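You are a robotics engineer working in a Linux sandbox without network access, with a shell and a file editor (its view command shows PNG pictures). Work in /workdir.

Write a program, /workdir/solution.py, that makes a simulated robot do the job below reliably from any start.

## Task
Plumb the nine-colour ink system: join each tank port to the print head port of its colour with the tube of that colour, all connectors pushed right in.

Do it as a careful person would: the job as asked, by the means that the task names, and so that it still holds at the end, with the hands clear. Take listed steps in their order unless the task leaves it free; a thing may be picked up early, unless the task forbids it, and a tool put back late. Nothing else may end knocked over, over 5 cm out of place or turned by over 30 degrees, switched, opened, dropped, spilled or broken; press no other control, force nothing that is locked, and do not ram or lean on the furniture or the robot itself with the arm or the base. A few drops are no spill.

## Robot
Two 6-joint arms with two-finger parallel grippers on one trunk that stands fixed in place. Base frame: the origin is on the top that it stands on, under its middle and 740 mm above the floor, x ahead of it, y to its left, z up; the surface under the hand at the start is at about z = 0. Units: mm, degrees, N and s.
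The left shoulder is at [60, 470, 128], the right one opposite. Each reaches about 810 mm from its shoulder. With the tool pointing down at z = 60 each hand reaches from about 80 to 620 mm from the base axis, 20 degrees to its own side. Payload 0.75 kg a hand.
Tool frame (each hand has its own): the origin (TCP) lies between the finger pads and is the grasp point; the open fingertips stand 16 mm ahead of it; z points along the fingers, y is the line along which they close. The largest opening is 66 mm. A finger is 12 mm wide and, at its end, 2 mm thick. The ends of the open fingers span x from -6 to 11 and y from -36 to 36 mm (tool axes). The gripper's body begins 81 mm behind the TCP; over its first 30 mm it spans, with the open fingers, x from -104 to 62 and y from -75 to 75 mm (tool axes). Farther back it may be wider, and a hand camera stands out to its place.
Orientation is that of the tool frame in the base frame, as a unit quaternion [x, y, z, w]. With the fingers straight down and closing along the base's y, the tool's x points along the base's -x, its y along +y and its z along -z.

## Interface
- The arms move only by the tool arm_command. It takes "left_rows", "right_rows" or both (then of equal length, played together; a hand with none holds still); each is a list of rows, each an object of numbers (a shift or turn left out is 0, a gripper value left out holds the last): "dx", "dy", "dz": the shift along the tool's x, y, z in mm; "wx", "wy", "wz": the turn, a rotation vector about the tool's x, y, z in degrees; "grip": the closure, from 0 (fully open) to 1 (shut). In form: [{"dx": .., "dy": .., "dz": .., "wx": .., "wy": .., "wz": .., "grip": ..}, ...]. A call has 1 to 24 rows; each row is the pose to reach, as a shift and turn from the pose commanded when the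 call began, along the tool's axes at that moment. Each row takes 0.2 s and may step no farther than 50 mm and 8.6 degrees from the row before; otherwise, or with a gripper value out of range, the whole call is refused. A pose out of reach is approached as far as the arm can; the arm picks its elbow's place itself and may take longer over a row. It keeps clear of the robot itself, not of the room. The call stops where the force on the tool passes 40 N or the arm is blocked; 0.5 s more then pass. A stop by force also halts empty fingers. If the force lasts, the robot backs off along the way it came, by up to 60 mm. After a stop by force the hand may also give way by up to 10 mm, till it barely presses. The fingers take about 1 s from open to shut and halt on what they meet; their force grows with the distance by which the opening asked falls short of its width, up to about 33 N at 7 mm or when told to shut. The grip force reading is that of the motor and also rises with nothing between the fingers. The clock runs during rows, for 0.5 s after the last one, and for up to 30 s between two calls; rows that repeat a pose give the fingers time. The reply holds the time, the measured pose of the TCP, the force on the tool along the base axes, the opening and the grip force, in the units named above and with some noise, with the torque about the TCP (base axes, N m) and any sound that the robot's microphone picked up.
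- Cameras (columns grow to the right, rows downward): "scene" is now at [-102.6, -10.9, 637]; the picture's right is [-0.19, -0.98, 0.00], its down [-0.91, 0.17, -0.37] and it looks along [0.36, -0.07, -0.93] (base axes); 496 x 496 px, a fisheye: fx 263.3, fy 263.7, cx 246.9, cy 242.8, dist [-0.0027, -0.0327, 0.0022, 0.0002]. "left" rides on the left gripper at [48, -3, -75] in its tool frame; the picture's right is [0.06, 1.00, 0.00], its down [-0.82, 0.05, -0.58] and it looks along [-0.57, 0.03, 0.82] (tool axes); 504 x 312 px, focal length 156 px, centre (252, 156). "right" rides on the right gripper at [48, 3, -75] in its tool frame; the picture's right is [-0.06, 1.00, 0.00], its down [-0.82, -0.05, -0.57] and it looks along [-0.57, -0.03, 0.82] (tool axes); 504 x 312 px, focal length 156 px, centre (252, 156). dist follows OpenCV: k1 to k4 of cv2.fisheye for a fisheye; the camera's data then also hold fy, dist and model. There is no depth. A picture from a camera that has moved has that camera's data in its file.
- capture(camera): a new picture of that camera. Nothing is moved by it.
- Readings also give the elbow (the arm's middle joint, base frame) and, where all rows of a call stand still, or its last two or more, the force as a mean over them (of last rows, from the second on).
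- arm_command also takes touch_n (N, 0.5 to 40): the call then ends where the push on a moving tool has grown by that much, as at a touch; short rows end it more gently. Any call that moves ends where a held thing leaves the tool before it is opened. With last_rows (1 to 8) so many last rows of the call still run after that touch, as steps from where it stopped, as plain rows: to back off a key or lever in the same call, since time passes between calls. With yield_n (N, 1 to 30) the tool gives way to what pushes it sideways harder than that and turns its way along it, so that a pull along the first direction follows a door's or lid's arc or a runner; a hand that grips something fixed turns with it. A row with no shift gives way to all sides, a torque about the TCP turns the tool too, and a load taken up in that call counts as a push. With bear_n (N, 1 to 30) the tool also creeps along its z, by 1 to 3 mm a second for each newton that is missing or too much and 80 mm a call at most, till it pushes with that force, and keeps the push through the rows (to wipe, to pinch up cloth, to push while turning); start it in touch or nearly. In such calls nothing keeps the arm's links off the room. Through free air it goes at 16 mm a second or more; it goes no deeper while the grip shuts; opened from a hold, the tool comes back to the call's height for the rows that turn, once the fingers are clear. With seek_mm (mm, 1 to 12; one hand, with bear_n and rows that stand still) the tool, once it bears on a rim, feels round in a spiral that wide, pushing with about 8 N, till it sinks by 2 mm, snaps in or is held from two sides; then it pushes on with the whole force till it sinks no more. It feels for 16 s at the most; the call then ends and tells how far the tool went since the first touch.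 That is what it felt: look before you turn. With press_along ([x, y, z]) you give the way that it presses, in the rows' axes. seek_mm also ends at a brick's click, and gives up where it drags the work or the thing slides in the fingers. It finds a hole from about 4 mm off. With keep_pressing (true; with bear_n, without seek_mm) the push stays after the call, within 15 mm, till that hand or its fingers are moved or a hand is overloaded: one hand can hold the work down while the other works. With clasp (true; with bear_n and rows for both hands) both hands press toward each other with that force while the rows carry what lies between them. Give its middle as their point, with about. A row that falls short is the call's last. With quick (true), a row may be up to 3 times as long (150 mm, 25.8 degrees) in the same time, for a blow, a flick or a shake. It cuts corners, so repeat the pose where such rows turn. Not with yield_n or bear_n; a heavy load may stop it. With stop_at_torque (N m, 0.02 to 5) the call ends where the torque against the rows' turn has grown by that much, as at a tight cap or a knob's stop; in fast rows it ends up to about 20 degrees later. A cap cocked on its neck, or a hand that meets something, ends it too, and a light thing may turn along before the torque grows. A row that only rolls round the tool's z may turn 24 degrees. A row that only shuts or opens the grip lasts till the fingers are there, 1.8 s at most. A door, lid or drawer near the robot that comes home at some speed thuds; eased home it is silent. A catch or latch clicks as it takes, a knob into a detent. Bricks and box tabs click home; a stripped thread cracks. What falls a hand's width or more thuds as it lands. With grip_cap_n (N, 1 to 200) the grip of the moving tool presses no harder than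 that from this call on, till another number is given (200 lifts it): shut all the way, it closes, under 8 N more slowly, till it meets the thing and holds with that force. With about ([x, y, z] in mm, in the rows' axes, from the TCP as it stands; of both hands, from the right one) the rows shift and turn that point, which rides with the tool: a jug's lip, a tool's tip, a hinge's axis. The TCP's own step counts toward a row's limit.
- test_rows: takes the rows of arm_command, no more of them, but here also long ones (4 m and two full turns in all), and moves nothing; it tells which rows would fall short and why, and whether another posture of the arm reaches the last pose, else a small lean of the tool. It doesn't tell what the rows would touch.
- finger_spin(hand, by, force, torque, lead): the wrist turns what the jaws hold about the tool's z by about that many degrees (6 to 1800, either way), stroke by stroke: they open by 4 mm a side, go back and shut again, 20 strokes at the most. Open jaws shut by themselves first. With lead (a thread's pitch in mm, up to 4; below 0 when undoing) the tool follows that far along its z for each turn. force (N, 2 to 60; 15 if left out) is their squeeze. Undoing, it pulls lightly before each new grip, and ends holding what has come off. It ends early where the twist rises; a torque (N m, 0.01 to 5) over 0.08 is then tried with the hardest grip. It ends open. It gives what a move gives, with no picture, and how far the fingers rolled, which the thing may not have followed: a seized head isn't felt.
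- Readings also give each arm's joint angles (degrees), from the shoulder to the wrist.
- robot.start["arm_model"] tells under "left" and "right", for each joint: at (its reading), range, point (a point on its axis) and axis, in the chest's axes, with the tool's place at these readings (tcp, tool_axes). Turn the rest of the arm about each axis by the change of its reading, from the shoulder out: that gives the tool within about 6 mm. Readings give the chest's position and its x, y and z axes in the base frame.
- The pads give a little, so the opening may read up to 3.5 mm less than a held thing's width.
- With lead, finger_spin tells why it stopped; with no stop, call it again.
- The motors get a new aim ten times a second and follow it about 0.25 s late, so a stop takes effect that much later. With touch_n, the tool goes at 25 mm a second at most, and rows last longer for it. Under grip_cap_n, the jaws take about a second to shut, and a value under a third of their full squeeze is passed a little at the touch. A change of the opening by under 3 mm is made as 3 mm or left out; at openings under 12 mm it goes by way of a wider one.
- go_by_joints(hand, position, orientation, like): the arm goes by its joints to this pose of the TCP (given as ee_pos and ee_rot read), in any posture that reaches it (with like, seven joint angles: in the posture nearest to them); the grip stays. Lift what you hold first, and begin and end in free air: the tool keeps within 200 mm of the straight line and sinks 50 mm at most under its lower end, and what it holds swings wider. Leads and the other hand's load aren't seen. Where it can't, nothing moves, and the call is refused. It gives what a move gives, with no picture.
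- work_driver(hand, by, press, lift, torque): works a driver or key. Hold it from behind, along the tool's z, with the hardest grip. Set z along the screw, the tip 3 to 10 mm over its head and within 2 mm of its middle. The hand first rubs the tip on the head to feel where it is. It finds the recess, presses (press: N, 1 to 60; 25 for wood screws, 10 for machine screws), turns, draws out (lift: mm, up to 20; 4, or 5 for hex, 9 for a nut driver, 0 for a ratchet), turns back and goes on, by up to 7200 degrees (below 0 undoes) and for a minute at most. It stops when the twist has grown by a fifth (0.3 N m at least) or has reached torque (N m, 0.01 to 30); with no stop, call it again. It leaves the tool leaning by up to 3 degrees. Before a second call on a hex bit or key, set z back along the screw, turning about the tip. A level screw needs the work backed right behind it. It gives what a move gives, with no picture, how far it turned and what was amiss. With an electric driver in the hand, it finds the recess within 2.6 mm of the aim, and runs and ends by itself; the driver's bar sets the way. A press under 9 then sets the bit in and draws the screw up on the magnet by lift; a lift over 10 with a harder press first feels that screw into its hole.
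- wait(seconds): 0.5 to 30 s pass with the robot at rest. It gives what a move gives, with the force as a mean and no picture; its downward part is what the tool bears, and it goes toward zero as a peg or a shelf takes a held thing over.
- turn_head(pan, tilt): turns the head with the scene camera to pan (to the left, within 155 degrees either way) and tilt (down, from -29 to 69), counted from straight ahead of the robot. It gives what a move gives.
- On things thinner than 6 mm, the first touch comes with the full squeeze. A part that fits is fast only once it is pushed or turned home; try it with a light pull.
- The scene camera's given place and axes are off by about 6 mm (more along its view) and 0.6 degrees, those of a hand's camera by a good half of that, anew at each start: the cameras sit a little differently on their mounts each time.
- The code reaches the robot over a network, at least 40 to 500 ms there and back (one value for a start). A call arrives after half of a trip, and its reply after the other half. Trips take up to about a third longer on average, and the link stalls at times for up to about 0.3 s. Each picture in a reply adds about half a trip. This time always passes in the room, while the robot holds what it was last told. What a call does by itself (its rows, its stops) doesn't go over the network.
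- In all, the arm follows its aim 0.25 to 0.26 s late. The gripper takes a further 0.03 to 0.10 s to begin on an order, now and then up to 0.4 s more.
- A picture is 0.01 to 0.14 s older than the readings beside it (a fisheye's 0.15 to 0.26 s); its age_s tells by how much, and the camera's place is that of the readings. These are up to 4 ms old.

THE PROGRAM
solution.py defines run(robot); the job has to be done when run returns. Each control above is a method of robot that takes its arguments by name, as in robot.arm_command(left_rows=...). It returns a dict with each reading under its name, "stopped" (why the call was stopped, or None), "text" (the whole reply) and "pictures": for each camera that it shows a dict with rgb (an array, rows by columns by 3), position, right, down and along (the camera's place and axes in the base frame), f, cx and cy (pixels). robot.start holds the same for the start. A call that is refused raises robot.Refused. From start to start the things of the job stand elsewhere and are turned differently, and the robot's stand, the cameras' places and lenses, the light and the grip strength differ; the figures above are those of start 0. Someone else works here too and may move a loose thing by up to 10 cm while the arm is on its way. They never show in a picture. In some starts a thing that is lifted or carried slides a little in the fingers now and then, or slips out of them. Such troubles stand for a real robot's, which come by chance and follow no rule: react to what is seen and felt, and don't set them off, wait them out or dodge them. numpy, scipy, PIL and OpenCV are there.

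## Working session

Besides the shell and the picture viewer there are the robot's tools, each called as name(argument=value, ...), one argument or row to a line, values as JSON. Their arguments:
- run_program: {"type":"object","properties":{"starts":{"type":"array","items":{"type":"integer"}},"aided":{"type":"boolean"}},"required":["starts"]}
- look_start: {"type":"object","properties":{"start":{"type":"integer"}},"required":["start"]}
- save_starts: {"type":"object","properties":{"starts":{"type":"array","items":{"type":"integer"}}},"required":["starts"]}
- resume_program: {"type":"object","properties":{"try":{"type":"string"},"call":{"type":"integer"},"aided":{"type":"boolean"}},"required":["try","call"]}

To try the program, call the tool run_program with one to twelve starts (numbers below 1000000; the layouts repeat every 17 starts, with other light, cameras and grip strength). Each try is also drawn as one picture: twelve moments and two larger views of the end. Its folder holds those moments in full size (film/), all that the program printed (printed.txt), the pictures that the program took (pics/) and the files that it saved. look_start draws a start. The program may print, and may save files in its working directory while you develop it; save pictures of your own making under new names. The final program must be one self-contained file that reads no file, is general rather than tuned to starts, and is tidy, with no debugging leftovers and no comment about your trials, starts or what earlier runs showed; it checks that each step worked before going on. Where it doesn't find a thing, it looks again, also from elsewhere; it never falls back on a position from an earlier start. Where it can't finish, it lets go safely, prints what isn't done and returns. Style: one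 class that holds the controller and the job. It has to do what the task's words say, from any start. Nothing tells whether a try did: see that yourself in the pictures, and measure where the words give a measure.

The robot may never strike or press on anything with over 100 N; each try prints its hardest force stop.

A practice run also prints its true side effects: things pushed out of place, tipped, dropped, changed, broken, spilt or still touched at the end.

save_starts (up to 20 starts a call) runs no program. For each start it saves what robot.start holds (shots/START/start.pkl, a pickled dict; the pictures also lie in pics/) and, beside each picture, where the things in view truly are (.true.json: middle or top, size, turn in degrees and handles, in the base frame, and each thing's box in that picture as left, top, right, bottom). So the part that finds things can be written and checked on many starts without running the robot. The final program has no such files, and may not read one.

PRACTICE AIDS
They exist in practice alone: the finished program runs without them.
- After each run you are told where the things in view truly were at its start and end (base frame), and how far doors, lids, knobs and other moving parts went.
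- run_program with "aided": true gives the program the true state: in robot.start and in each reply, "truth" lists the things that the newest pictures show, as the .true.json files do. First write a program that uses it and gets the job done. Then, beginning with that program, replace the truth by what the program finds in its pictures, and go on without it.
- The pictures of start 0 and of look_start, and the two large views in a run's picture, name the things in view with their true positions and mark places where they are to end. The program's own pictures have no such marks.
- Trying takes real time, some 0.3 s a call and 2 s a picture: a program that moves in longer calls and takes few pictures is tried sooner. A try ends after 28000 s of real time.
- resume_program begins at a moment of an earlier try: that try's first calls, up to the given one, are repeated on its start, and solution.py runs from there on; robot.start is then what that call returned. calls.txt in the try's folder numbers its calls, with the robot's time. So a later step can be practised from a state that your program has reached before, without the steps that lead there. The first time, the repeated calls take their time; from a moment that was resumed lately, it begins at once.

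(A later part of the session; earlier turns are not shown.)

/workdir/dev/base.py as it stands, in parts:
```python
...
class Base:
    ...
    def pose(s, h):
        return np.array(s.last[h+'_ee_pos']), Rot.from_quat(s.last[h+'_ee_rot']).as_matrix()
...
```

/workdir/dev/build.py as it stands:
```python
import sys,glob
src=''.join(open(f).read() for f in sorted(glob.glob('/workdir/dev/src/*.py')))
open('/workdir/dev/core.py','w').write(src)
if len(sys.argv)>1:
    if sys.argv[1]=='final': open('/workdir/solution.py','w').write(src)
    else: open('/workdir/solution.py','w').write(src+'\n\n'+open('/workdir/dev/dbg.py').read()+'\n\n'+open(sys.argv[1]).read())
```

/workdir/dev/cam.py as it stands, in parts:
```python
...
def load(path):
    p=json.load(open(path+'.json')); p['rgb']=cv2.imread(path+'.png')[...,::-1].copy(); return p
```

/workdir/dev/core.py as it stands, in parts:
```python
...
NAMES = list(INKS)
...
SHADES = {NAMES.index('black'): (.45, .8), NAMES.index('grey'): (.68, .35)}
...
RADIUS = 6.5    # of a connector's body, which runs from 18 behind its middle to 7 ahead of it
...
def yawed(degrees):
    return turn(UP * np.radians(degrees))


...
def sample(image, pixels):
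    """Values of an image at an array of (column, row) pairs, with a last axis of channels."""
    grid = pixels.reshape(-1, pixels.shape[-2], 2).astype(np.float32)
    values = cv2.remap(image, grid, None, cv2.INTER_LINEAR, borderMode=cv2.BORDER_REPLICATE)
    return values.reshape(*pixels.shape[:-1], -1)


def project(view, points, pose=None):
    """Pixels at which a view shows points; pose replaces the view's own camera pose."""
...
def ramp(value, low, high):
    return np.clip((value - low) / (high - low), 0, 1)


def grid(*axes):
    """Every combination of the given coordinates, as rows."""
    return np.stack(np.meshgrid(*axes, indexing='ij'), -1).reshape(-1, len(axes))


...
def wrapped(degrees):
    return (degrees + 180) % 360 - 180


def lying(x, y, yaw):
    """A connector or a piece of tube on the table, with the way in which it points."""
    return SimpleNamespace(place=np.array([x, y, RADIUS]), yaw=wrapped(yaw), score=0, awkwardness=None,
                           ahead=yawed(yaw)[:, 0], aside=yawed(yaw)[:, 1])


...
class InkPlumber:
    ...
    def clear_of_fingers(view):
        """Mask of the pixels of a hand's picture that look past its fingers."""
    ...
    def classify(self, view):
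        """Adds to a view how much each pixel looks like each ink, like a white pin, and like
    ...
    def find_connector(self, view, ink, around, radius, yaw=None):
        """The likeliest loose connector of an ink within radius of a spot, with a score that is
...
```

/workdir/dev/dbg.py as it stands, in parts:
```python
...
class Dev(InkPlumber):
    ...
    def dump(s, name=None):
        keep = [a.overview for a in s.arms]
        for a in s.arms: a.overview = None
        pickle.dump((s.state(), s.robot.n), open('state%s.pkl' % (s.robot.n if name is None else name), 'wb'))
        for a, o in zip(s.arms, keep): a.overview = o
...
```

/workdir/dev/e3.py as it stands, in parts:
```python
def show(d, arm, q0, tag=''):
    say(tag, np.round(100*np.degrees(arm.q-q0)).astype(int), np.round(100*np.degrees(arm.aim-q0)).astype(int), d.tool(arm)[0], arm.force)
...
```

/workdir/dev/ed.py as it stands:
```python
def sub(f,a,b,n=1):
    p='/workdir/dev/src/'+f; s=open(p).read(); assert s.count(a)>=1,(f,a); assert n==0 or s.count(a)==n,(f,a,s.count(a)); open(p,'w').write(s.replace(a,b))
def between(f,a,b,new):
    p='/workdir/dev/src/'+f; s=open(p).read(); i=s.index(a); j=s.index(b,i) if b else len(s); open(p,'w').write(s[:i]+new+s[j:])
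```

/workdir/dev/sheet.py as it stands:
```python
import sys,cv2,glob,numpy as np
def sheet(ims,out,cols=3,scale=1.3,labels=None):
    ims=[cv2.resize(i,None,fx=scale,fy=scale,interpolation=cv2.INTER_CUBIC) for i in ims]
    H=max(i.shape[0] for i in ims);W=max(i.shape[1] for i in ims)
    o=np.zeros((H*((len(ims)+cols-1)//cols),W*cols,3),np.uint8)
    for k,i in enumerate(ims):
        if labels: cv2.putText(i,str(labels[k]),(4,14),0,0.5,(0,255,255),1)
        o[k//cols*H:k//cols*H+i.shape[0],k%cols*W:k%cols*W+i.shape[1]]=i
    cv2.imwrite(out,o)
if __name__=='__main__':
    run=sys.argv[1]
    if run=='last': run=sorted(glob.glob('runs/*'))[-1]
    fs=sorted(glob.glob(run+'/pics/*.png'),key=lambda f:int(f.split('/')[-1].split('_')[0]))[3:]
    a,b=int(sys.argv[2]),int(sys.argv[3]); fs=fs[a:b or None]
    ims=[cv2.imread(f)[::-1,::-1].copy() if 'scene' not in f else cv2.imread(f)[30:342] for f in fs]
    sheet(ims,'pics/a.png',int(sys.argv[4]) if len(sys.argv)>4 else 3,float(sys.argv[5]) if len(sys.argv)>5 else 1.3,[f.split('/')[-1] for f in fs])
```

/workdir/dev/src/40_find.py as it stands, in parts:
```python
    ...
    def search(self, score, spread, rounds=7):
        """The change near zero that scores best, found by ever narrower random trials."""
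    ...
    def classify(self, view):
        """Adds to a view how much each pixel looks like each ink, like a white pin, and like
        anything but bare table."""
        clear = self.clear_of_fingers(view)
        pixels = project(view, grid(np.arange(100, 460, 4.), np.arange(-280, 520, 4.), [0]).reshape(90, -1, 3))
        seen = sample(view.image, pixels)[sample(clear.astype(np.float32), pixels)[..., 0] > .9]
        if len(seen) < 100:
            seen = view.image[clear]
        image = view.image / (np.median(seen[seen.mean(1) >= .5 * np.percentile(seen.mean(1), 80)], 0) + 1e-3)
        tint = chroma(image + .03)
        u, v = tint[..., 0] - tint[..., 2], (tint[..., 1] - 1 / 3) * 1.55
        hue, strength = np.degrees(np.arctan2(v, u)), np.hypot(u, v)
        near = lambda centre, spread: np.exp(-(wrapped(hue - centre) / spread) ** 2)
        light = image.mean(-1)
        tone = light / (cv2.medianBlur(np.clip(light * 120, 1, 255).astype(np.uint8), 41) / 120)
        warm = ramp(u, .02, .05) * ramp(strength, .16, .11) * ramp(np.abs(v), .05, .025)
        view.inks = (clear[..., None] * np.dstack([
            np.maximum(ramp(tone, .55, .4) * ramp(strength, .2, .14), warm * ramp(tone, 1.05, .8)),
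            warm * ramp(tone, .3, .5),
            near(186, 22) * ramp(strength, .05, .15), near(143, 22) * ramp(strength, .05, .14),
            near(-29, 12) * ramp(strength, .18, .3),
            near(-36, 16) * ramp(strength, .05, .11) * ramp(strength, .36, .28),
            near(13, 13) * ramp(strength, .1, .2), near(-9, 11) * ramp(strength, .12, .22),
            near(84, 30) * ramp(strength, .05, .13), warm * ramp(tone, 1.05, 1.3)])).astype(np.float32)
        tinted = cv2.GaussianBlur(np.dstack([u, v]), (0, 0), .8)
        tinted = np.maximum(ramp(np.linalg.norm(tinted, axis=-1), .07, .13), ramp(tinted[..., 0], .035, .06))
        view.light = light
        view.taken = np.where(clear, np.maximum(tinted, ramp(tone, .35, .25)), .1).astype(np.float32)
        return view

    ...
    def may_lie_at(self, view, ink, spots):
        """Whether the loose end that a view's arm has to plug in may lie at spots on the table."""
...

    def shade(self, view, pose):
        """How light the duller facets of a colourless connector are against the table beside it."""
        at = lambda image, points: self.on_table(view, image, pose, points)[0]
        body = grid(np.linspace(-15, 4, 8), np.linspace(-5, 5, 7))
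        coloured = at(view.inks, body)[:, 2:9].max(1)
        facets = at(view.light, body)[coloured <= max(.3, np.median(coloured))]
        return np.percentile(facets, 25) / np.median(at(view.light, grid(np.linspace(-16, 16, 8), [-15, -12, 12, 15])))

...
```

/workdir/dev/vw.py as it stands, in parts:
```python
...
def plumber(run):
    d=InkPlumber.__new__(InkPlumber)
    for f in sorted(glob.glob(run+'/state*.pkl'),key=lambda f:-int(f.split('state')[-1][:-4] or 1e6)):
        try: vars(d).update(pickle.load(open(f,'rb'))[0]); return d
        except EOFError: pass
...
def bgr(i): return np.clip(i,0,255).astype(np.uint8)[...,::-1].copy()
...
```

View /workdir/pics/a.png

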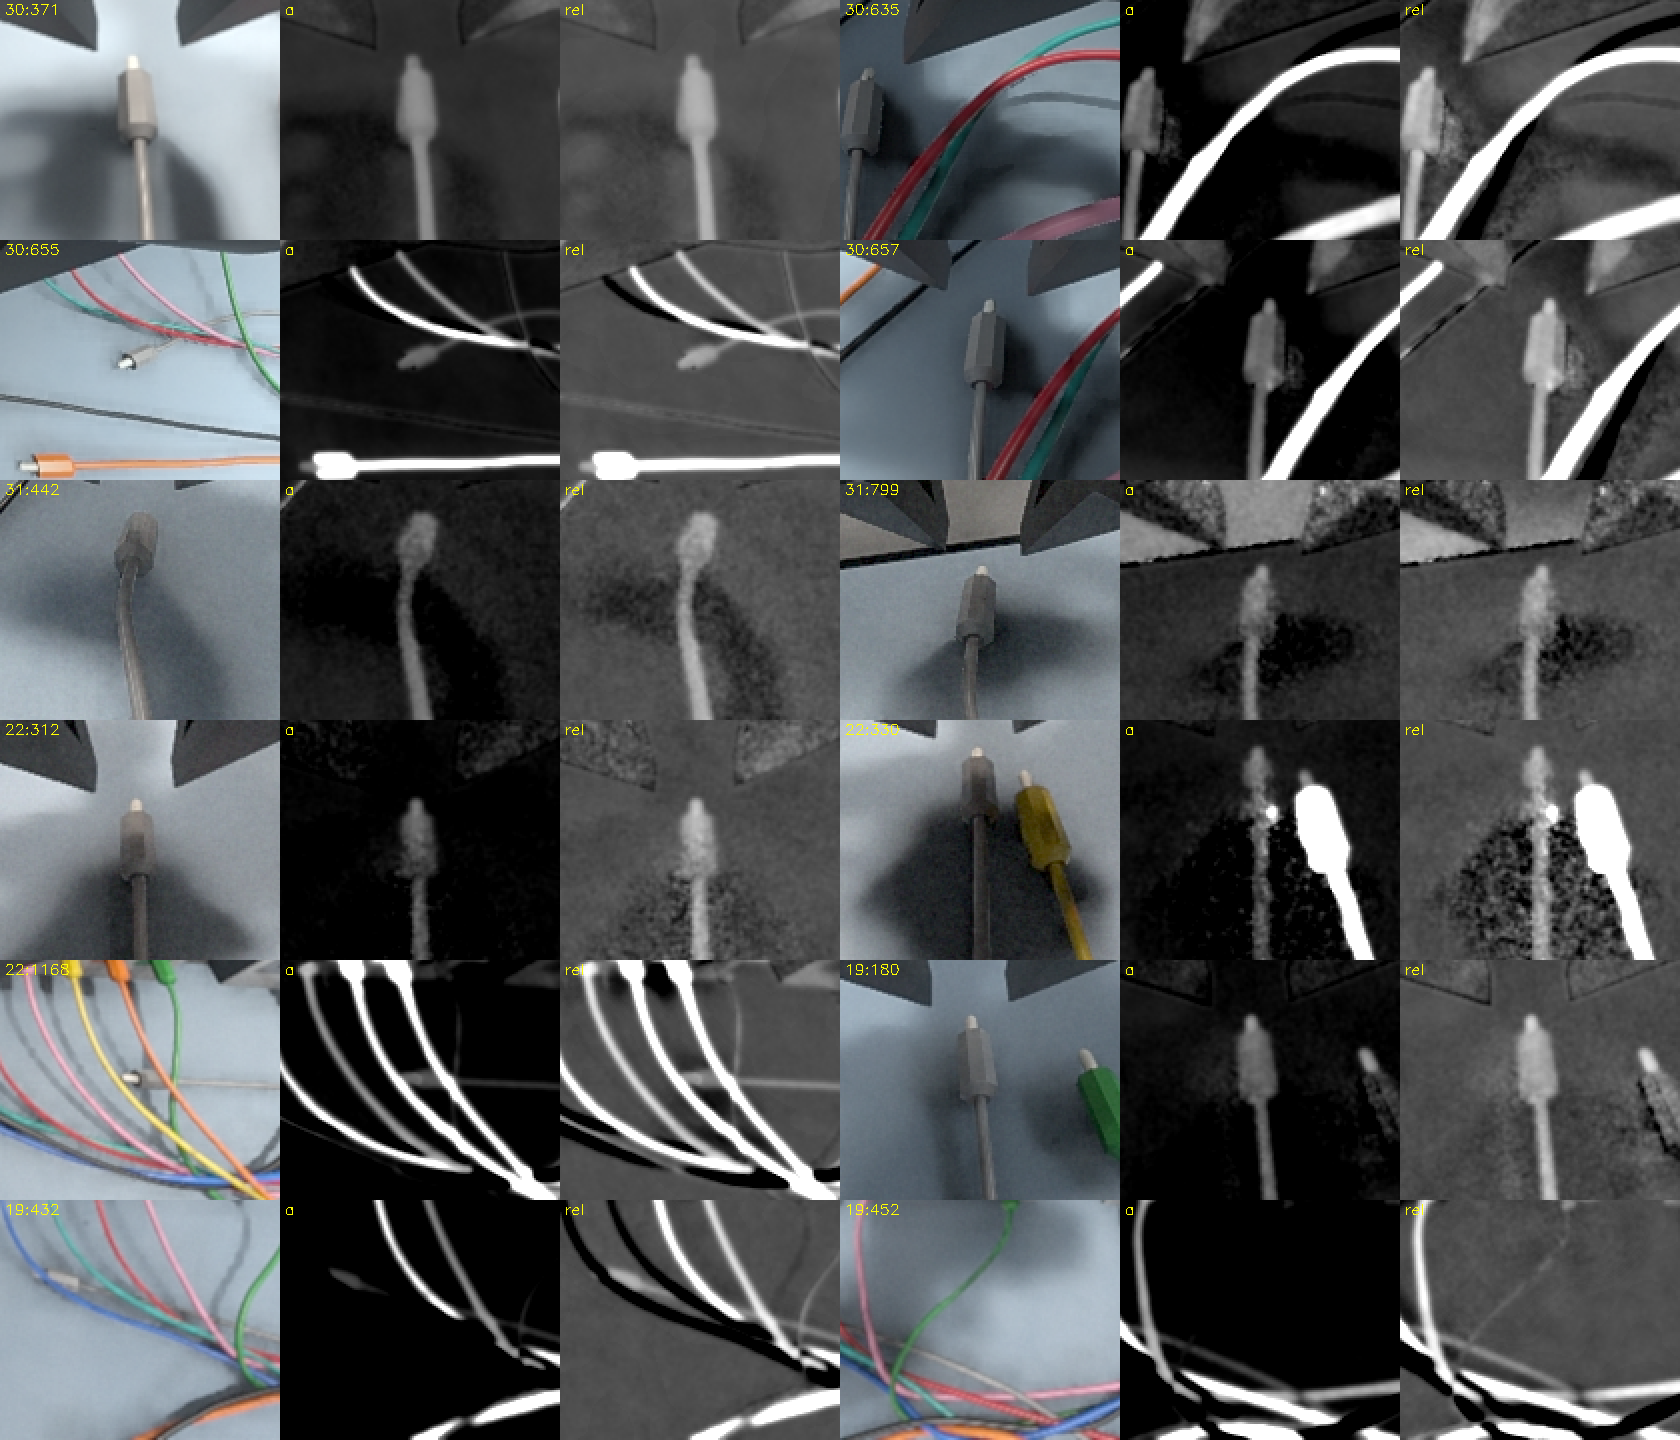

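```bash
cd /workdir/dev; cp -r src src_025; cat > t36.py <<'E'
from vw import *
from multiprocessing import Pool
G=pickle.load(open('dull.pkl','rb'))
hand={23:1,24:1,33:1,60:1,86:1,56:1,71:1,2:1,14:1,27:1,28:1,62:1,125:1,160:1,157:1,256:1,225:1,72:(254,-189,-10),117:(395,319,75),120:(413,301,67),121:(413,301,67)}
P={}
def one(i):
    g=G[i]; S=[c for v,c,a,r in g['views'] if c and r>30]
    if not S: return []
    b=max(S); t=b[1:]
    if b[0]<1.05:
        if i not in hand: return []
        if hand[i]!=1: t=hand[i]
    if g['run']=='025_start29' and g['views'][0][0]['n']>600: return []
    if g['run'] not in P: P[g['run']]=plumber('/workdir/runs/'+g['run'])
    d=P[g['run']]; d.random=np.random.default_rng(0); arm=d.left if g['side']=='left' else d.right
    for a in d.arms: a.plugged=g['plugged'][a.name]
    out=[]
    for v,c,around,rad in g['views'][:8]:
        v=SimpleNamespace(**v); v.arm=arm; v.image=cv2.imdecode(v.image,1).astype(np.float32); d.classify(v)
        T=lying(*t); T.score=b[0]
        f=d.find_connector(v,g['ink'],around,rad,*([T.yaw] if rad==30 else []))
        ok=bool(f and np.linalg.norm(f.place-T.place)<10 and abs(wrapped(f.yaw-T.yaw))<30)
        p=project(v,T.place+np.outer([-30,0,20],T.ahead)).astype(int)
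        vis=(np.abs(T.place[:2]-around[:2])<rad).all() and (p>3).all() and (p<[500,308]).all() and d.clear_of_fingers(v)[p[:,1],p[:,0]].all()
        e=(f.place-T.place)@yawed(T.yaw) if f else np.zeros(3)
        out.append((i,v.n,g['ink'],rad==30,vis,ok,f.score if f else -1,np.linalg.norm(T.place-v.pose[0]),e[0],e[1],f.place[0] if f else 0,f.place[1] if f else 0,f.yaw if f else 0))
    return out
if __name__=='__main__':
    with Pool(2) as p: R=np.array(sum(p.map(one,range(len(G)),8),[]),float)
    pickle.dump(R,open('eval.pkl','wb'))
    for ink in (0,1):
        for hov in (0,1):
            X=R[(R[:,2]==ink)&(R[:,3]==hov)]; V=X[(X[:,4]>0)&(X[:,7]<340)]; F=X[X[:,5]==0]
            s=np.where(V[:,5]>0,V[:,6],0)
            print(NAMES[ink],'hover' if hov else 'down',len(V),'true pct',np.round(np.percentile(s,[2,5,10,25,50]),2).tolist(),'false>.55',(F[:,6]>.55).sum(),'>.7',(F[:,6]>.7).sum(),'>.82',(F[:,6]>.82).sum(),'of',len(X),'along',np.percentile(V[V[:,5]>0,8],[10,50,90]))
            print('   low ',' '.join('%s%s:%d=%.2f'%(G[int(r[0])]['run'][2],G[int(r[0])]['run'][9:].rjust(3,'_'),r[1],r[6]*r[5]) for r in V[np.argsort(s)][:12] if r[6]*r[5]<.85))
            print('   false',' '.join('%s%s:%d=%.2f(%d,%d,%d)'%(G[int(r[0])]['run'][2],G[int(r[0])]['run'][9:].rjust(3,'_'),r[1],r[6],*r[10:13]) for r in F[np.argsort(-F[:,6])][:10] if r[6]>.55))
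E
python3 build.py; export OMP_NUM_THREADS=1; time python3 t36.py
```

```text
black down 105 true pct [0.5, 0.62, 0.92, 1.17, 1.29] false>.55 23 >.7 22 >.82 16 of 198 along [-0.  0.  0.]
   low  3__7:24=0.00 4_15:404=0.00 5_25:591=0.50 5_19:367=0.54 3_15:43=0.61 4_15:55=0.62 5_30:51=0.63 5_25:612=0.71 5_23:57=0.80
   false 3__7:24=1.07(84,609,-59) 3__6:24=0.99(113,606,-67) 3_11:24=0.97(99,607,-62) 5_23:28=0.97(146,549,172) 5_19:28=0.96(103,609,-65) 5_29:28=0.94(101,608,-66) 5_20:28=0.93(112,597,-65) 5_21:28=0.90(106,608,-67) 5_27:28=0.88(130,605,-66) 5_31:28=0.88(93,608,-57)
black hover 49 true pct [0.81, 0.97, 1.15, 1.33, 1.43] false>.55 0 >.7 0 >.82 0 of 49 along [-1.   0.3  3.1]
   low  5_25:588=0.71 3__6:502=0.81
   false 
grey down 230 true pct [0.0, 0.0, 0.67, 1.06, 1.24] false>.55 50 >.7 40 >.82 8 of 378 along [-0.5 -0.   0.6]
   low  3_15:124=0.00 3__9:1081=0.00 5_22:663=0.00 5_22:604=0.00 5_22:626=0.00 5_19:434=0.00 5_19:440=0.00 5_19:432=0.00 5_22:518=0.00 5_22:637=0.00 5_22:1232=0.00 5_22:1224=0.00
   false 3__5:24=1.02(45,601,-123) 5_19:1332=0.96(408,291,-113) 5_25:28=0.95(48,596,-125) 5_20:28=0.94(43,603,-121) 5_22:626=0.87(255,-264,105) 5_22:663=0.86(255,-266,104) 3__9:1081=0.86(249,-188,169) 5_27:28=0.83(132,546,76) 5_19:28=0.82(110,552,84) 5_22:604=0.81(257,-267,102)
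grey hover 119 true pct [-0.21, 0.0, 0.0, 0.0, 0.89] false>.55 17 >.7 14 >.82 11 of 123 along [-2.5  0.4  2.9]
   low  5_22:631=-0.50 5_22:544=-0.44 5_22:624=-0.27 5_22:602=-0.10 5_22:657=-0.01 3__7:262=0.00 5_22:511=0.00 3__9:1092=0.00 5_22:635=-0.00 5_22:439=0.00 5_22:330=-0.00 5_19:180=0.00
   false 5_30:413=0.95(355,-237,116) 5_30:392=0.94(354,-237,117) 5_30:424=0.93(354,-236,115) 5_30:371=0.91(354,-238,113) 5_22:436=0.91(318,-258,54) 5_30:487=0.90(334,-307,113) 5_19:180=0.89(350,-206,84) 5_30:445=0.86(337,-311,114) 5_30:466=0.86(337,-312,114) 5_22:562=0.84(292,-277,121)
real	1m6.745s
user	2m3.302s
sys	0m5.325s
```

```bash
cd /workdir/dev; python3 - <<'E'
import json,glob,numpy as np
P=[]
for f in glob.glob('/workdir/shots/*/pics/*scene*.true.json')+glob.glob('/workdir/shots/*/*scene*.true.json'):
    T=json.load(open(f))
    T=T if isinstance(T,list) else T.get('things',T)
    for t in T:
        if 'connector' in str(t.get('name','')): P.append(t.get('middle') or t.get('top'))
P=np.array(P); print(len(P)); 
for m in (P[:,1]>120,P[:,1]<120): print(np.percentile(P[m],[0,2,50,98,100],0).round())
E
python3 - <<'E'
from ed import *
f='40_find.py'
between(f,"        light = image.mean(-1)\n","        view.inks = (clear","""        light = image.mean(-1)
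        tone = light / (cv2.medianBlur(np.clip(light * 120, 1, 255).astype(np.uint8), 41) / 120)
        window = int(55 * view.focus[0] / view.pose[0][2]) | 1
        warmth = u - (cv2.medianBlur(np.clip(u * clear * 1000 + 70.5, 0, 200).astype(np.uint8), window) / 1000 - .07)
        warm = ramp(warmth, .02, .05) * ramp(strength, .16, .11) * ramp(np.abs(v), .05, .025)
""")
E
cat ed.py; grep -n "view.inks = " -B8 -A3 src/40_find.py; python3 build.py; export OMP_NUM_THREADS=1; time python3 t36.py
```

```text
169
def sub(f,a,b,n=1):
    p='/workdir/dev/src/'+f; s=open(p).read(); assert s.count(a)>=1,(f,a); assert n==0 or s.count(a)==n,(f,a,s.count(a)); open(p,'w').write(s.replace(a,b))
def between(f,a,b,new):
    p='/workdir/dev/src/'+f; s=open(p).read(); i=s.index(a); j=s.index(b,i) if b else len(s); open(p,'w').write(s[:i]+new+s[j:])
35-        u, v = tint[..., 0] - tint[..., 2], (tint[..., 1] - 1 / 3) * 1.55
36-        hue, strength = np.degrees(np.arctan2(v, u)), np.hypot(u, v)
37-        near = lambda centre, spread: np.exp(-(wrapped(hue - centre) / spread) ** 2)
38-        light = image.mean(-1)
39-        tone = light / (cv2.medianBlur(np.clip(light * 120, 1, 255).astype(np.uint8), 41) / 120)
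40-        window = int(55 * view.focus[0] / view.pose[0][2]) | 1
41-        warmth = u - (cv2.medianBlur(np.clip(u * clear * 1000 + 70.5, 0, 200).astype(np.uint8), window) / 1000 - .07)
42-        warm = ramp(warmth, .02, .05) * ramp(strength, .16, .11) * ramp(np.abs(v), .05, .025)
43:        view.inks = (clear[..., None] * np.dstack([
44-            np.maximum(ramp(tone, .55, .4) * ramp(strength, .2, .14), warm * ramp(tone, 1.05, .8)),
45-            warm * ramp(tone, .3, .5),
46-            near(186, 22) * ramp(strength, .05, .15), near(143, 22) * ramp(strength, .05, .14),
black down 105 true pct [0.56, 0.64, 0.94, 1.18, 1.29] false>.55 1 >.7 0 >.82 0 of 198 along [-0.1  0.   0.4]
   low  4_15:404=0.00 5_25:591=0.50 5_19:367=0.56 3_15:43=0.60 4_15:55=0.61 5_30:51=0.62 5_25:612=0.73 3__7:24=0.73 5_23:57=0.80
   false 4_15:404=0.60(299,-324,108)
black hover 49 true pct [0.91, 1.02, 1.2, 1.33, 1.42] false>.55 0 >.7 0 >.82 0 of 49 along [-1.3  0.3  3.1]
   low  5_25:588=0.48
   false 
grey down 230 true pct [0.0, 0.0, 0.28, 1.06, 1.28] false>.55 35 >.7 13 >.82 7 of 378 along [-0.5  0.1  1.2]
   low  3__7:607=0.00 3__9:41=0.00 3__7:593=0.00 5_22:663=0.00 5_22:626=0.00 5_22:604=0.00 5_22:1168=0.00 5_19:440=0.00 5_22:518=0.00 5_22:637=0.00 5_31:1077=0.00 5_31:1053=0.00
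   false 5_19:1332=1.01(408,291,-113) 5_19:495=0.92(395,294,79) 5_22:663=0.86(255,-266,104) 3__7:593=0.86(381,-336,116) 5_22:626=0.86(255,-265,105) 3__9:222=0.86(541,91,80) 4_15:24=0.83(467,326,91) 5_22:604=0.79(257,-267,102) 5_22:637=0.77(255,-263,103) 3__9:41=0.76(463,-207,-81)
grey hover 119 true pct [-0.22, 0.0, 0.0, 0.0, 1.16] false>.55 19 >.7 16 >.82 12 of 123 along [-2.7  0.2  3. ]
   low  5_22:544=-0.57 5_22:631=-0.49 5_22:624=-0.28 5_22:602=-0.10 5_22:657=-0.00 3__7:262=0.00 5_22:511=0.00 3__9:1092=0.00 5_22:635=-0.00 5_22:439=0.00 5_22:330=-0.00 5_19:180=0.00
   false 5_30:413=0.96(355,-237,116) 5_30:392=0.96(354,-236,117) 5_30:424=0.95(354,-236,116) 5_31:203=0.95(336,-257,113) 5_30:371=0.94(354,-238,113) 5_19:180=0.92(350,-206,84) 5_22:436=0.92(318,-258,54) 5_30:487=0.89(334,-307,114) 5_30:445=0.85(337,-311,114) 5_22:562=0.85(292,-277,121)Traceback (most recent call last):
  File "<stdin>", line 9, in <module>
IndexError: too many indices for array: array is 1-dimensional, but 2 were indexed

real	1m21.291s
user	2m28.947s
sys	0m7.178s
```

```bash
cd /workdir/dev; f=$(find /workdir/shots/3 -name '*scene*.true.json'); python3 - <<'E'
import json,glob,numpy as np
P=[]
fs=glob.glob('/workdir/shots/*/**/*scene*.true.json',recursive=True); print(len(fs)); print(open(fs[0]).read()[:300])
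for f in fs:
    T=json.load(open(f))
    T=T if isinstance(T,list) else T.get('things',T)
    for t in T:
        if 'connector' in str(t.get('name','')): P.append([v for k,v in t.items() if k.startswith(('middle','top','pos'))][0])
P=np.array(P); print(P.shape); 
for m in (P[:,1]>120,P[:,1]<120): print(np.percentile(P[m],[0,2,50,98,100],0).round())
E
```

```text
17
{"time_s": 0.0, "things": [{"name": "yellow ink tube", "centre": [181.0, 188.0, 3.0], "corners": [[196.0, 464.0, 6.0], [196.0, 464.0, 6.0], [167.0, -87.0, 6.0], [167.0, -87.0, 6.0]], "top_z": 7.0, "box": [142, 302, 326, 370]}, {"name": "yellow tube connector", "centre": [197.0, 481.0, 6.0], "size": Traceback (most recent call last):
  File "<stdin>", line 8, in <module>
IndexError: list index out of range
```

```bash
cd /workdir/dev; python3 - <<'E'
import json,glob,numpy as np
P=[]
for f in glob.glob('/workdir/shots/*/**/*scene*.true.json',recursive=True):
    for t in json.load(open(f))['things']:
        if 'connector' in t['name']: P.append(t['centre'])
P=np.array(P); print(P.shape); 
for m in (P[:,1]>120,P[:,1]<120): print(np.percentile(P[m],[0,2,50,98,100],0).round().tolist())
E
python3 - <<'E'
from ed import *
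f='40_find.py'
between(f,"    @staticmethod\n    def on_table","    def may_lie_at",'''    @staticmethod
    def on_table(view, image, poses, points, height=RADIUS):
        """Values of an image at points (along, across) of things that lie at poses (x, y, yaw)."""
        poses = np.atleast_2d(poses)
        spots = (poses[:, :2] @ [1, 1j])[:, None] + np.exp(1j * np.radians(poses[:, 2:])) * (points @ [1, 1j])
        return sample(image, project(view, np.dstack([spots.real, spots.imag, height + 0 * spots.real])))

''')
between(f,"    def find_connector","    def trace_tube",'''    def find_connector(self, view, ink, around, radius, yaw=None):
        """The likeliest loose connector of an ink within radius of a spot, with a score that is
        about 1.4 where its body, pin and tube all show. It is expected to point to yaw, if given."""
        lengthwise, pin = np.linspace(-16, 5, 6), grid([10.5, 13.5, 16.5], [0])
        body, tube = grid(lengthwise, [-4.5, 0, 4.5]), grid([-23, -28, -34, -40], [0])
        parts = ((body, 1, 0, RADIUS), (tube, .3, 0, RADIUS), (pin, .3, 1, 9),
                 (grid(lengthwise, [-9.5, 9.5]), -.6, 0, RADIUS), (grid([12, 15], [-5.5, 5.5]), -.3, 0, RADIUS),
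                 (grid([-23, -26], [-5.5, 5.5]), -.3, 0, RADIUS), (grid([24, 29, 34], [0]), -.3, 0, RADIUS))
        points = np.concatenate([part[0] for part in parts])
        heights = np.concatenate([np.full(len(part[0]), part[3]) for part in parts])
        weights = np.concatenate([np.tile(np.eye(2)[layer] * weight / len(spots), (len(spots), 1))
                                  for spots, weight, layer, _ in parts])
        maps = cv2.GaussianBlur(view.inks[..., [ink, -1]], (0, 0), .6)
        score = lambda poses: (self.on_table(view, maps, poses, points, heights) * weights).sum((1, 2))
        steps = np.arange(-radius, radius + 1, 2.)
        spots = (grid(steps, steps, [0]) + [*around[:2], RADIUS]).reshape(len(steps), -1, 3)
        seen = sample(maps, project(view, spots))[..., 0]
        blobs = cv2.GaussianBlur(seen, (0, 0), 2.2) - .7 * cv2.GaussianBlur(seen, (0, 0), 6)
        blobs *= self.may_lie_at(view, ink, spots) & (blobs == cv2.dilate(blobs, np.ones((9, 9))))
        poses = []
        for peak in np.argsort(-blobs, None)[:25]:
            if blobs.flat[peak] > .05:
                trials = grid([-4, 0, 4], [-4, 0, 4], np.arange(-180., 180, 8))
                ahead = np.exp(1j * np.radians(trials[:, 2])) * 5.5
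                trials[:, :2] += spots.reshape(-1, 3)[peak, :2] + np.c_[ahead.real, ahead.imag]
                merits = score(trials)
                if yaw is not None:
                    merits -= .45 * (np.abs(wrapped(trials[:, 2] - yaw)) > 40)
                poses.append(trials[merits.argmax()])
        found = []
        for pose in sorted(poses, key=lambda pose: -score(pose)[0])[:5]:
            pose = pose + self.search(lambda trials: score(pose + trials), [2, 2, 6], 4)
            shares, trailing, white = (self.on_table(view, view.inks, pose, part, height)[0].mean(0)
                                       for part, _, _, height in parts[:3])
            pinless, tubeless = ramp(np.array([white[-1], trailing[ink]]), .25, .05)
            doubt = 2 * max(0, shares[2:9].max() - shares[ink]) + .2 * pinless + .4 * tubeless
            if ink in SHADES:
                doubt += ramp(self.shade(view, pose), *SHADES[ink]) + .15 * pinless
            if yaw is not None and abs(wrapped(pose[2] - yaw)) > 40:
                doubt += .45
            found.append(lying(*pose))
            found[-1].score = score(pose)[0] - doubt
            found[-1].why = (score(pose)[0], shares[ink], shares[2:9].max(), white[-1], trailing[ink], self.shade(view, pose))
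        return max(found, key=lambda connector: connector.score, default=None)

''')
E
python3 build.py; export OMP_NUM_THREADS=1; time python3 t36.py
```

```text
(169, 3)
[[150.0, 291.0, 6.0], [165.0, 309.0, 6.0], [270.0, 430.0, 6.0], [377.0, 500.0, 10.0], [422.0, 550.0, 11.0]]
[[80.0, -287.0, 6.0], [114.0, -275.0, 6.0], [268.0, -154.0, 6.0], [373.0, -78.0, 7.0], [387.0, -27.0, 7.0]]
black down 105 true pct [0.57, 0.66, 0.94, 1.2, 1.3] false>.55 3 >.7 0 >.82 0 of 198 along [-0.6 -0.1  0.6]
   low  4_15:404=0.00 5_25:591=0.52 5_19:367=0.57 4_15:55=0.61 3_15:43=0.61 5_30:51=0.65 5_25:612=0.74 3__7:24=0.77 5_23:57=0.82
   false 5_25:28=0.68(97,609,-70) 4_15:404=0.62(299,-324,107) 5_33:49=0.58(309,-333,93)
black hover 49 true pct [0.4, 1.01, 1.18, 1.35, 1.46] false>.55 1 >.7 1 >.82 1 of 49 along [-0.2  1.5  4. ]
   low  5_29:445=0.00 5_25:588=0.41
   false 5_29:445=1.20(367,-303,-71)
grey down 230 true pct [0.0, 0.0, 0.52, 1.07, 1.26] false>.55 29 >.7 11 >.82 5 of 378 along [-1.5 -0.2  1.3]
   low  3_15:124=0.00 3__9:41=0.00 3__7:607=0.00 3__7:593=0.00 5_22:626=0.00 5_22:637=0.00 5_22:1168=0.00 5_22:663=0.00 5_22:518=0.00 5_31:864=0.00 5_31:1051=0.00 5_31:822=0.00
   false 3__9:222=0.98(526,33,-106) 3__7:593=0.95(382,-339,117) 5_19:495=0.92(395,295,79) 3_15:124=0.85(495,365,-87) 4_15:24=0.84(466,326,92) 5_22:663=0.81(255,-266,106) 5_22:626=0.80(255,-265,106) 5_19:501=0.80(394,296,79) 4__9:49=0.76(462,-208,-82) 3__9:41=0.75(463,-208,-83)
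grey hover 119 true pct [-0.34, -0.0, 0.0, 0.38, 1.18] false>.55 2 >.7 1 >.82 1 of 123 along [-0.8  1.5  5.1]
   low  5_22:631=-0.49 5_22:624=-0.44 5_22:635=-0.41 5_22:602=-0.22 5_22:657=-0.09 5_30:1010=-0.00 3__7:262=0.00 3__9:1092=0.00 5_22:439=0.00 5_22:523=0.00 5_22:544=-0.00 5_22:583=0.00
   false 3__9:1092=1.49(384,264,91) 3__7:262=0.67(372,-54,-94)
real	1m24.297s
user	2m33.018s
sys	0m5.811s
```

```bash
cd /workdir/dev; cat > t37.py <<'E'
from vw import *
from t36 import G,hand
ims=[];L=[]
for a in sys.argv[1:]:
    r,n=a.split(':'); n=int(n); ink=1
    if r[0]=='k': ink=0; r=r[1:]
    name='02%s_start%s'%(r[0],r[1:].strip('_'))
    for i,g in enumerate(G):
        if g['run']!=name or g['ink']!=ink: continue
        for v,c,around,rad in g['views']:
            if v['n']!=n: continue
            b=max(c for v_,c,a_,r_ in g['views'] if c and r_>30); t=b[1:] if hand.get(i,1)==1 else hand[i]
            d=plumber('/workdir/runs/'+name); arm=d.left if g['side']=='left' else d.right
            for x in d.arms: x.plugged=g['plugged'][x.name]
            v=SimpleNamespace(**v); v.arm=arm; v.image=cv2.imdecode(v.image,1).astype(np.float32); d.classify(v); T=lying(*t)
            f=d.find_connector(v,ink,around,rad,*([T.yaw] if rad==30 else [])); tr=d.find_connector(v,ink,T.place,10,T.yaw)
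            for c in ([f] if f and np.linalg.norm(f.place-T.place)<25 else [f,tr or T]):
                if c is None: continue
                S=2.5; X,Y=np.meshgrid(np.arange(45,-55,-1/S),np.arange(32,-32,-1/S),indexing='ij')
                px=project(v,c.place+np.dstack([X,Y,0*X])@yawed(c.yaw).T)
                im=sample(v.image,px); im=bgr(255*(im/np.percentile(im,99.5)).clip(0,1)**.8); m=bgr(255*sample(v.inks[...,[-1,ink,ink]].copy(),px))
                for k in (im,m): cv2.rectangle(k,(int(25.5*S),int(38*S)),(int(38.5*S),int(63*S)),(255,0,255),1)
                ims.append(np.hstack([im,m])); L.append('%s %s %.2f'%(a,'best' if c is f else 'TRUE',c.score))
                print(L[-1],np.round(c.place[:2]).tolist(),round(c.yaw),np.round(getattr(c,'why',0),2).tolist())
sheet(ims,'/workdir/pics/a.png',5,1,L)
E
python3 t37.py 3__9:222 3__7:593 5_19:495 3_15:124 4_15:24 5_22:663 3__9:41 5_22:518 5_22:1168 5_19:432 5_22:602 5_30:1010 5_22:330 k4_15:404 k5_25:591 k5_19:367 k4_15:55 k5_30:51 k5_25:588
```

```text
3__9:222 best 0.98 [527.0, 33.0] -107 [0.98, 0.57, 0.01, 1.0, 0.93, 0.9]
3__9:222 TRUE 0.00 [247.0, -39.0] -134 0
3__7:593 best 0.95 [382.0, -339.0] 117 [0.95, 0.98, 0.01, 0.59, 0.95, 1.12]
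3__7:593 TRUE 0.44 [375.0, -64.0] -91 [0.84, 0.69, 0.13, 0.83, 0.04, 1.04]
5_19:495 best 0.93 [396.0, 295.0] 80 [0.93, 0.62, 0.15, 0.99, 0.32, 0.86]
5_19:495 TRUE -0.82 [421.0, 41.0] 88 [0.38, 0.14, 0.0, 0.0, 0.0, 0.98]
3_15:124 best 0.85 [496.0, 366.0] -88 [0.85, 0.67, 0.0, 0.97, 0.94, 0.96]
4_15:24 best 0.84 [466.0, 326.0] 93 [0.84, 0.39, 0.0, 0.99, 0.94, 1.03]
5_22:663 best 0.81 [256.0, -266.0] 106 [0.81, 0.49, 0.02, 0.56, 0.86, 0.85]
5_22:663 TRUE 0.27 [271.0, -305.0] -61 [0.92, 0.76, 0.0, 0.09, 0.64, 0.56]
3__9:41 best 0.75 [463.0, -209.0] -83 [0.75, 0.35, 0.0, 0.87, 0.96, 0.94]
3__9:41 TRUE 0.57 [452.0, -136.0] -86 [0.57, 0.26, 0.0, 0.77, 0.89, 0.93]
5_22:518 best 0.12 [368.0, -184.0] -76 [0.47, 0.31, 0.0, 0.0, 0.76, 0.88]
5_22:518 TRUE 0.10 [345.0, -312.0] -142 [0.79, 0.73, 0.0, 0.0, 0.35, 0.57]
5_22:1168 best 0.54 [501.0, 541.0] -120 [0.89, 0.84, 0.0, 0.0, 0.68, 0.97]
5_22:1168 TRUE -0.30 [399.0, 176.0] 106 [0.45, 0.49, 0.27, 0.0, 0.67, 0.55]
5_19:432 best 0.57 [397.0, 315.0] 75 [0.92, 0.74, 0.06, 0.0, 0.83, 1.02]
5_22:602 best -0.33 [269.0, -306.0] -70 [0.87, 0.64, 0.0, 0.0, 0.96, 0.4]
5_30:1010 best 0.91 [331.0, 245.0] 111 [1.12, 0.81, 0.0, 0.94, 0.24, 0.62]
5_22:330 best -0.08 [266.0, -268.0] -126 [0.27, 0.22, 0.2, 0.0, 0.48, 0.81]
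k4_15:404 best 0.62 [299.0, -324.0] 108 [0.97, 0.98, 0.01, 0.0, 0.34, 0.24]
k4_15:404 TRUE 0.35 [344.0, -126.0] -96 [0.89, 0.6, 0.0, 1.0, 0.11, 0.54]
k5_25:591 best 0.52 [228.0, -30.0] -130 [0.92, 0.93, 0.06, 0.89, 0.02, 0.35]
k5_19:367 best 0.57 [305.0, -91.0] -88 [0.92, 0.77, 0.01, 0.0, 0.78, 0.22]
k4_15:55 best 0.61 [311.0, -135.0] -76 [1.01, 0.79, 0.01, 0.99, 0.0, 0.44]
k5_30:51 best 0.64 [314.0, -197.0] -83 [0.91, 0.85, 0.0, 0.45, 0.12, 0.33]
k5_25:588 best 0.43 [225.0, -34.0] -136 [0.78, 0.61, 0.06, 0.0, 0.91, 0.2]
```

View /workdir/pics/a.png

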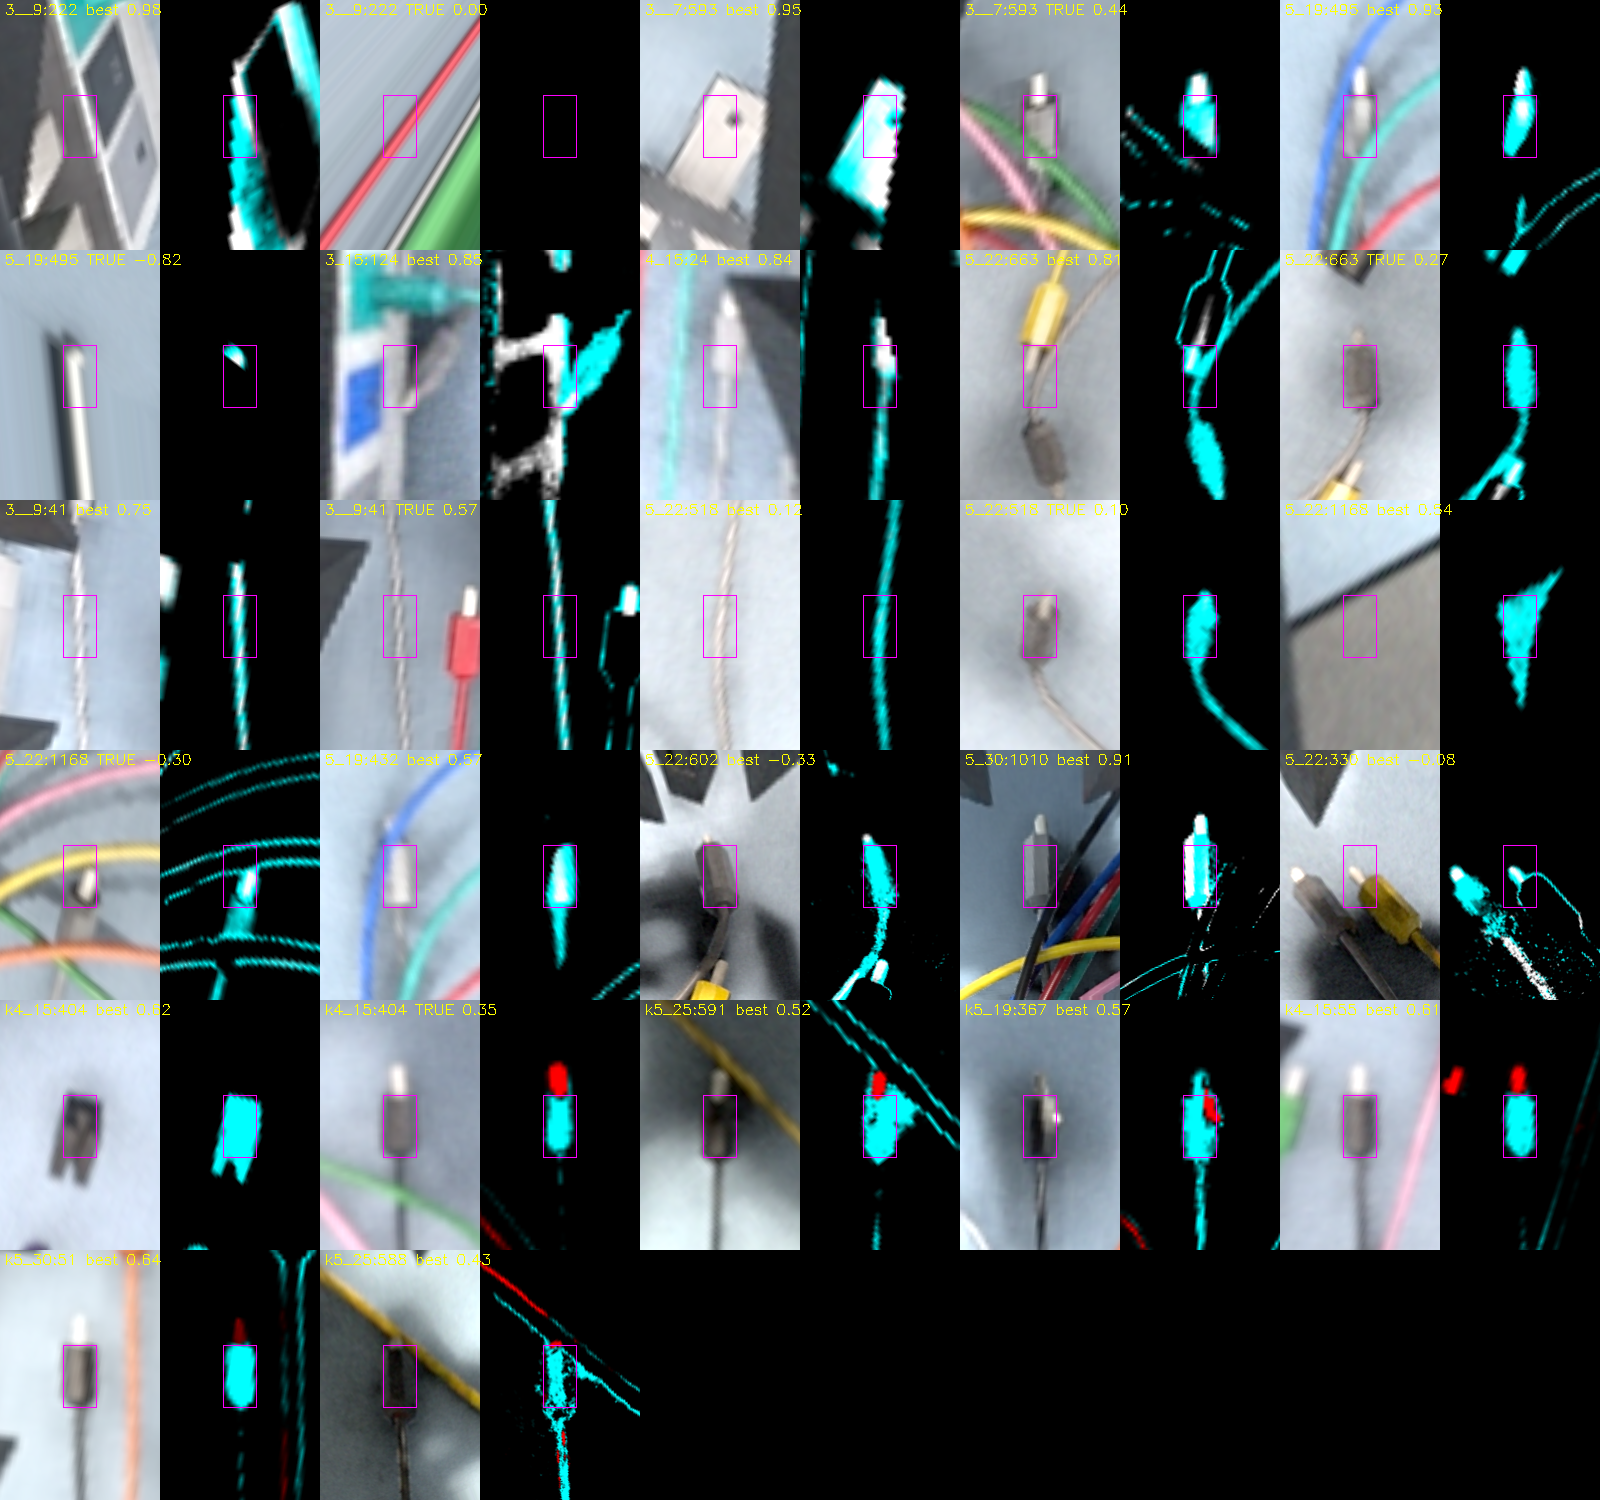

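```bash
cd /workdir/dev; python3 - <<'E'
from ed import *
f='40_find.py'
between(f,"        light = image.mean(-1)\n","        view.inks = (clear","""        window = lambda size: int(size * view.focus[0] / view.pose[0][2]) | 1
        light = image.mean(-1)
        levels = np.clip(light * 120, 1, 255).astype(np.uint8)
        tone, gleam = (light / (cv2.medianBlur(levels, size) / 120) for size in (41, window(20)))
        levels = np.clip(u * clear * 1000 + 70.5, 0, 200).astype(np.uint8)
        warmth = u - (cv2.medianBlur(levels, window(55)) / 1000 - .07)
        warm = ramp(warmth, .02, .05) * ramp(strength, .16, .11) * ramp(np.abs(v), .05, .025)
""")
sub(f,"warm * ramp(tone, 1.05, 1.3)]","warm * ramp(np.maximum(tone, gleam), 1.05, 1.3)]")
sub(f,"warm * ramp(tone, .3, .5),","warm * ramp(tone, .2, .4),")
between(f,"    def shade(","    def find_connector",'''    def doubt(self, view, ink, pose):
        """What speaks against a connector of an ink at a pose: another colour or shade, too thin or
        too wide a body, no white pin, no tube behind it, or a place where it cannot be."""
        at = lambda image, points, height=RADIUS: self.on_table(view, image, pose, points, height)[0]
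        body = grid(np.linspace(-15, 4, 8), np.linspace(-4.5, 4.5, 7))
        inks = at(view.inks, body)
        share, foreign = inks[:, ink].mean(), inks[:, 2:9].max(1)
        fan = np.outer(np.exp(1j * np.radians(np.arange(-40, 41, 5))), np.arange(10, 47, 6)).ravel() * -1 - 18
        tube = at(view.inks[..., ink], np.c_[fan.real, fan.imag], 4).reshape(-1, 7).mean(1).max()
        pinless = ramp(at(view.inks[..., -1], grid([10.5, 13.5, 16.5], [0]), 9).mean(), .25, .05)
        doubt = (2 * max(0, inks[:, 2:9].mean(0).max() - share) + .2 * pinless
                 + (not self.may_lie_at(view, ink, lying(*pose).place)))
        if ink not in SHADES:
            return doubt + .4 * ramp(tube, .25, .05)
        flanks = grid([-12, 12], np.linspace(-16, 4, 6))[:, ::-1]
        wide = at(view.inks[..., ink], flanks).reshape(2, -1).mean(1).max()
        facets = at(view.light, body)[foreign <= max(.3, np.median(foreign))]
        shade = np.percentile(facets, 25) / np.median(at(view.light, flanks))
        self.why = (share, foreign.mean(), tube, pinless, wide, shade)
        return (doubt + ramp(shade, *SHADES[ink]) + .1 * pinless + .3 * ramp(tube, .25, .05)
                + .4 * ramp(share + foreign.mean(), .7, .4) + .4 * ramp(wide, .3, .8))

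''')
between(f,"            shares, trailing, white =","        return max(found",'''            found.append(lying(*pose))
            found[-1].score = score(pose)[0] - self.doubt(view, ink, pose) - turned(pose[2])
            found[-1].why = (score(pose)[0], *getattr(self, 'why', []))
''')
between(f,"                merits = score(trials)","        found = []",'''                poses.append(trials[(score(trials) - turned(trials[:, 2])).argmax()])
''')
sub(f,"        steps = np.arange(-radius","        turned = lambda yaws: 0 if yaw is None else .45 * (np.abs(wrapped(yaws - yaw)) > 40)\n        steps = np.arange(-radius")
E
python3 build.py; export OMP_NUM_THREADS=1; time python3 t36.py
```

```text
black down 105 true pct [0.69, 0.8, 0.98, 1.19, 1.31] false>.55 3 >.7 0 >.82 0 of 198 along [-0.8 -0.1  0.5]
   low  4_15:404=0.00 3__7:24=0.65 5_25:591=0.69 5_30:51=0.71 5_19:367=0.76 4_15:55=0.79 5_25:612=0.81 3_15:43=0.83
   false 5_33:49=0.62(309,-333,93) 5_25:28=0.62(97,609,-70) 5_20:49=0.55(303,-330,92)
black hover 49 true pct [0.44, 0.96, 1.17, 1.35, 1.46] false>.55 1 >.7 1 >.82 1 of 49 along [-0.2  1.5  4. ]
   low  5_29:445=0.00 5_25:588=0.46
   false 5_29:445=1.20(367,-303,-71)
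grey down 230 true pct [0.0, 0.33, 0.57, 1.11, 1.28] false>.55 43 >.7 8 >.82 5 of 378 along [-1.9 -0.3  1. ]
   low  3_15:124=0.00 3__7:599=0.00 3__7:593=0.00 3__9:663=0.00 3__9:41=0.00 3__7:589=0.00 5_22:1168=0.00 5_19:440=0.00 5_22:663=0.00 5_31:822=0.00 5_22:518=0.30 5_31:1077=0.31
   false 5_19:1324=1.05(406,286,-111) 5_19:495=0.94(395,295,79) 3__0:43=0.86(306,-160,-91) 3__7:593=0.82(382,-339,117) 5_19:501=0.82(394,296,79) 3__9:663=0.80(253,-43,53) 4__0:51=0.77(306,-160,-90) 5_19:440=0.72(392,306,-106) 5_22:663=0.67(255,-265,105) 3__7:22=0.66(380,597,-121)
grey hover 119 true pct [-0.25, -0.0, 0.0, 0.51, 1.24] false>.55 4 >.7 2 >.82 1 of 123 along [-1.1  1.5  4.8]
   low  5_22:631=-0.42 5_22:544=-0.41 5_22:635=-0.35 5_22:602=-0.07 5_22:523=-0.05 5_22:330=-0.05 3__7:262=0.00 3__9:1092=0.00 5_22:583=-0.00 5_22:439=0.00 5_31:852=-0.00 5_30:523=-0.00
   false 3__9:1092=1.49(384,264,91) 3__7:262=0.74(372,-54,-94) 5_31:525=0.59(362,423,93) 5_22:439=0.57(316,-258,-134)
real	1m33.264s
user	2m52.636s
sys	0m6.152s
```

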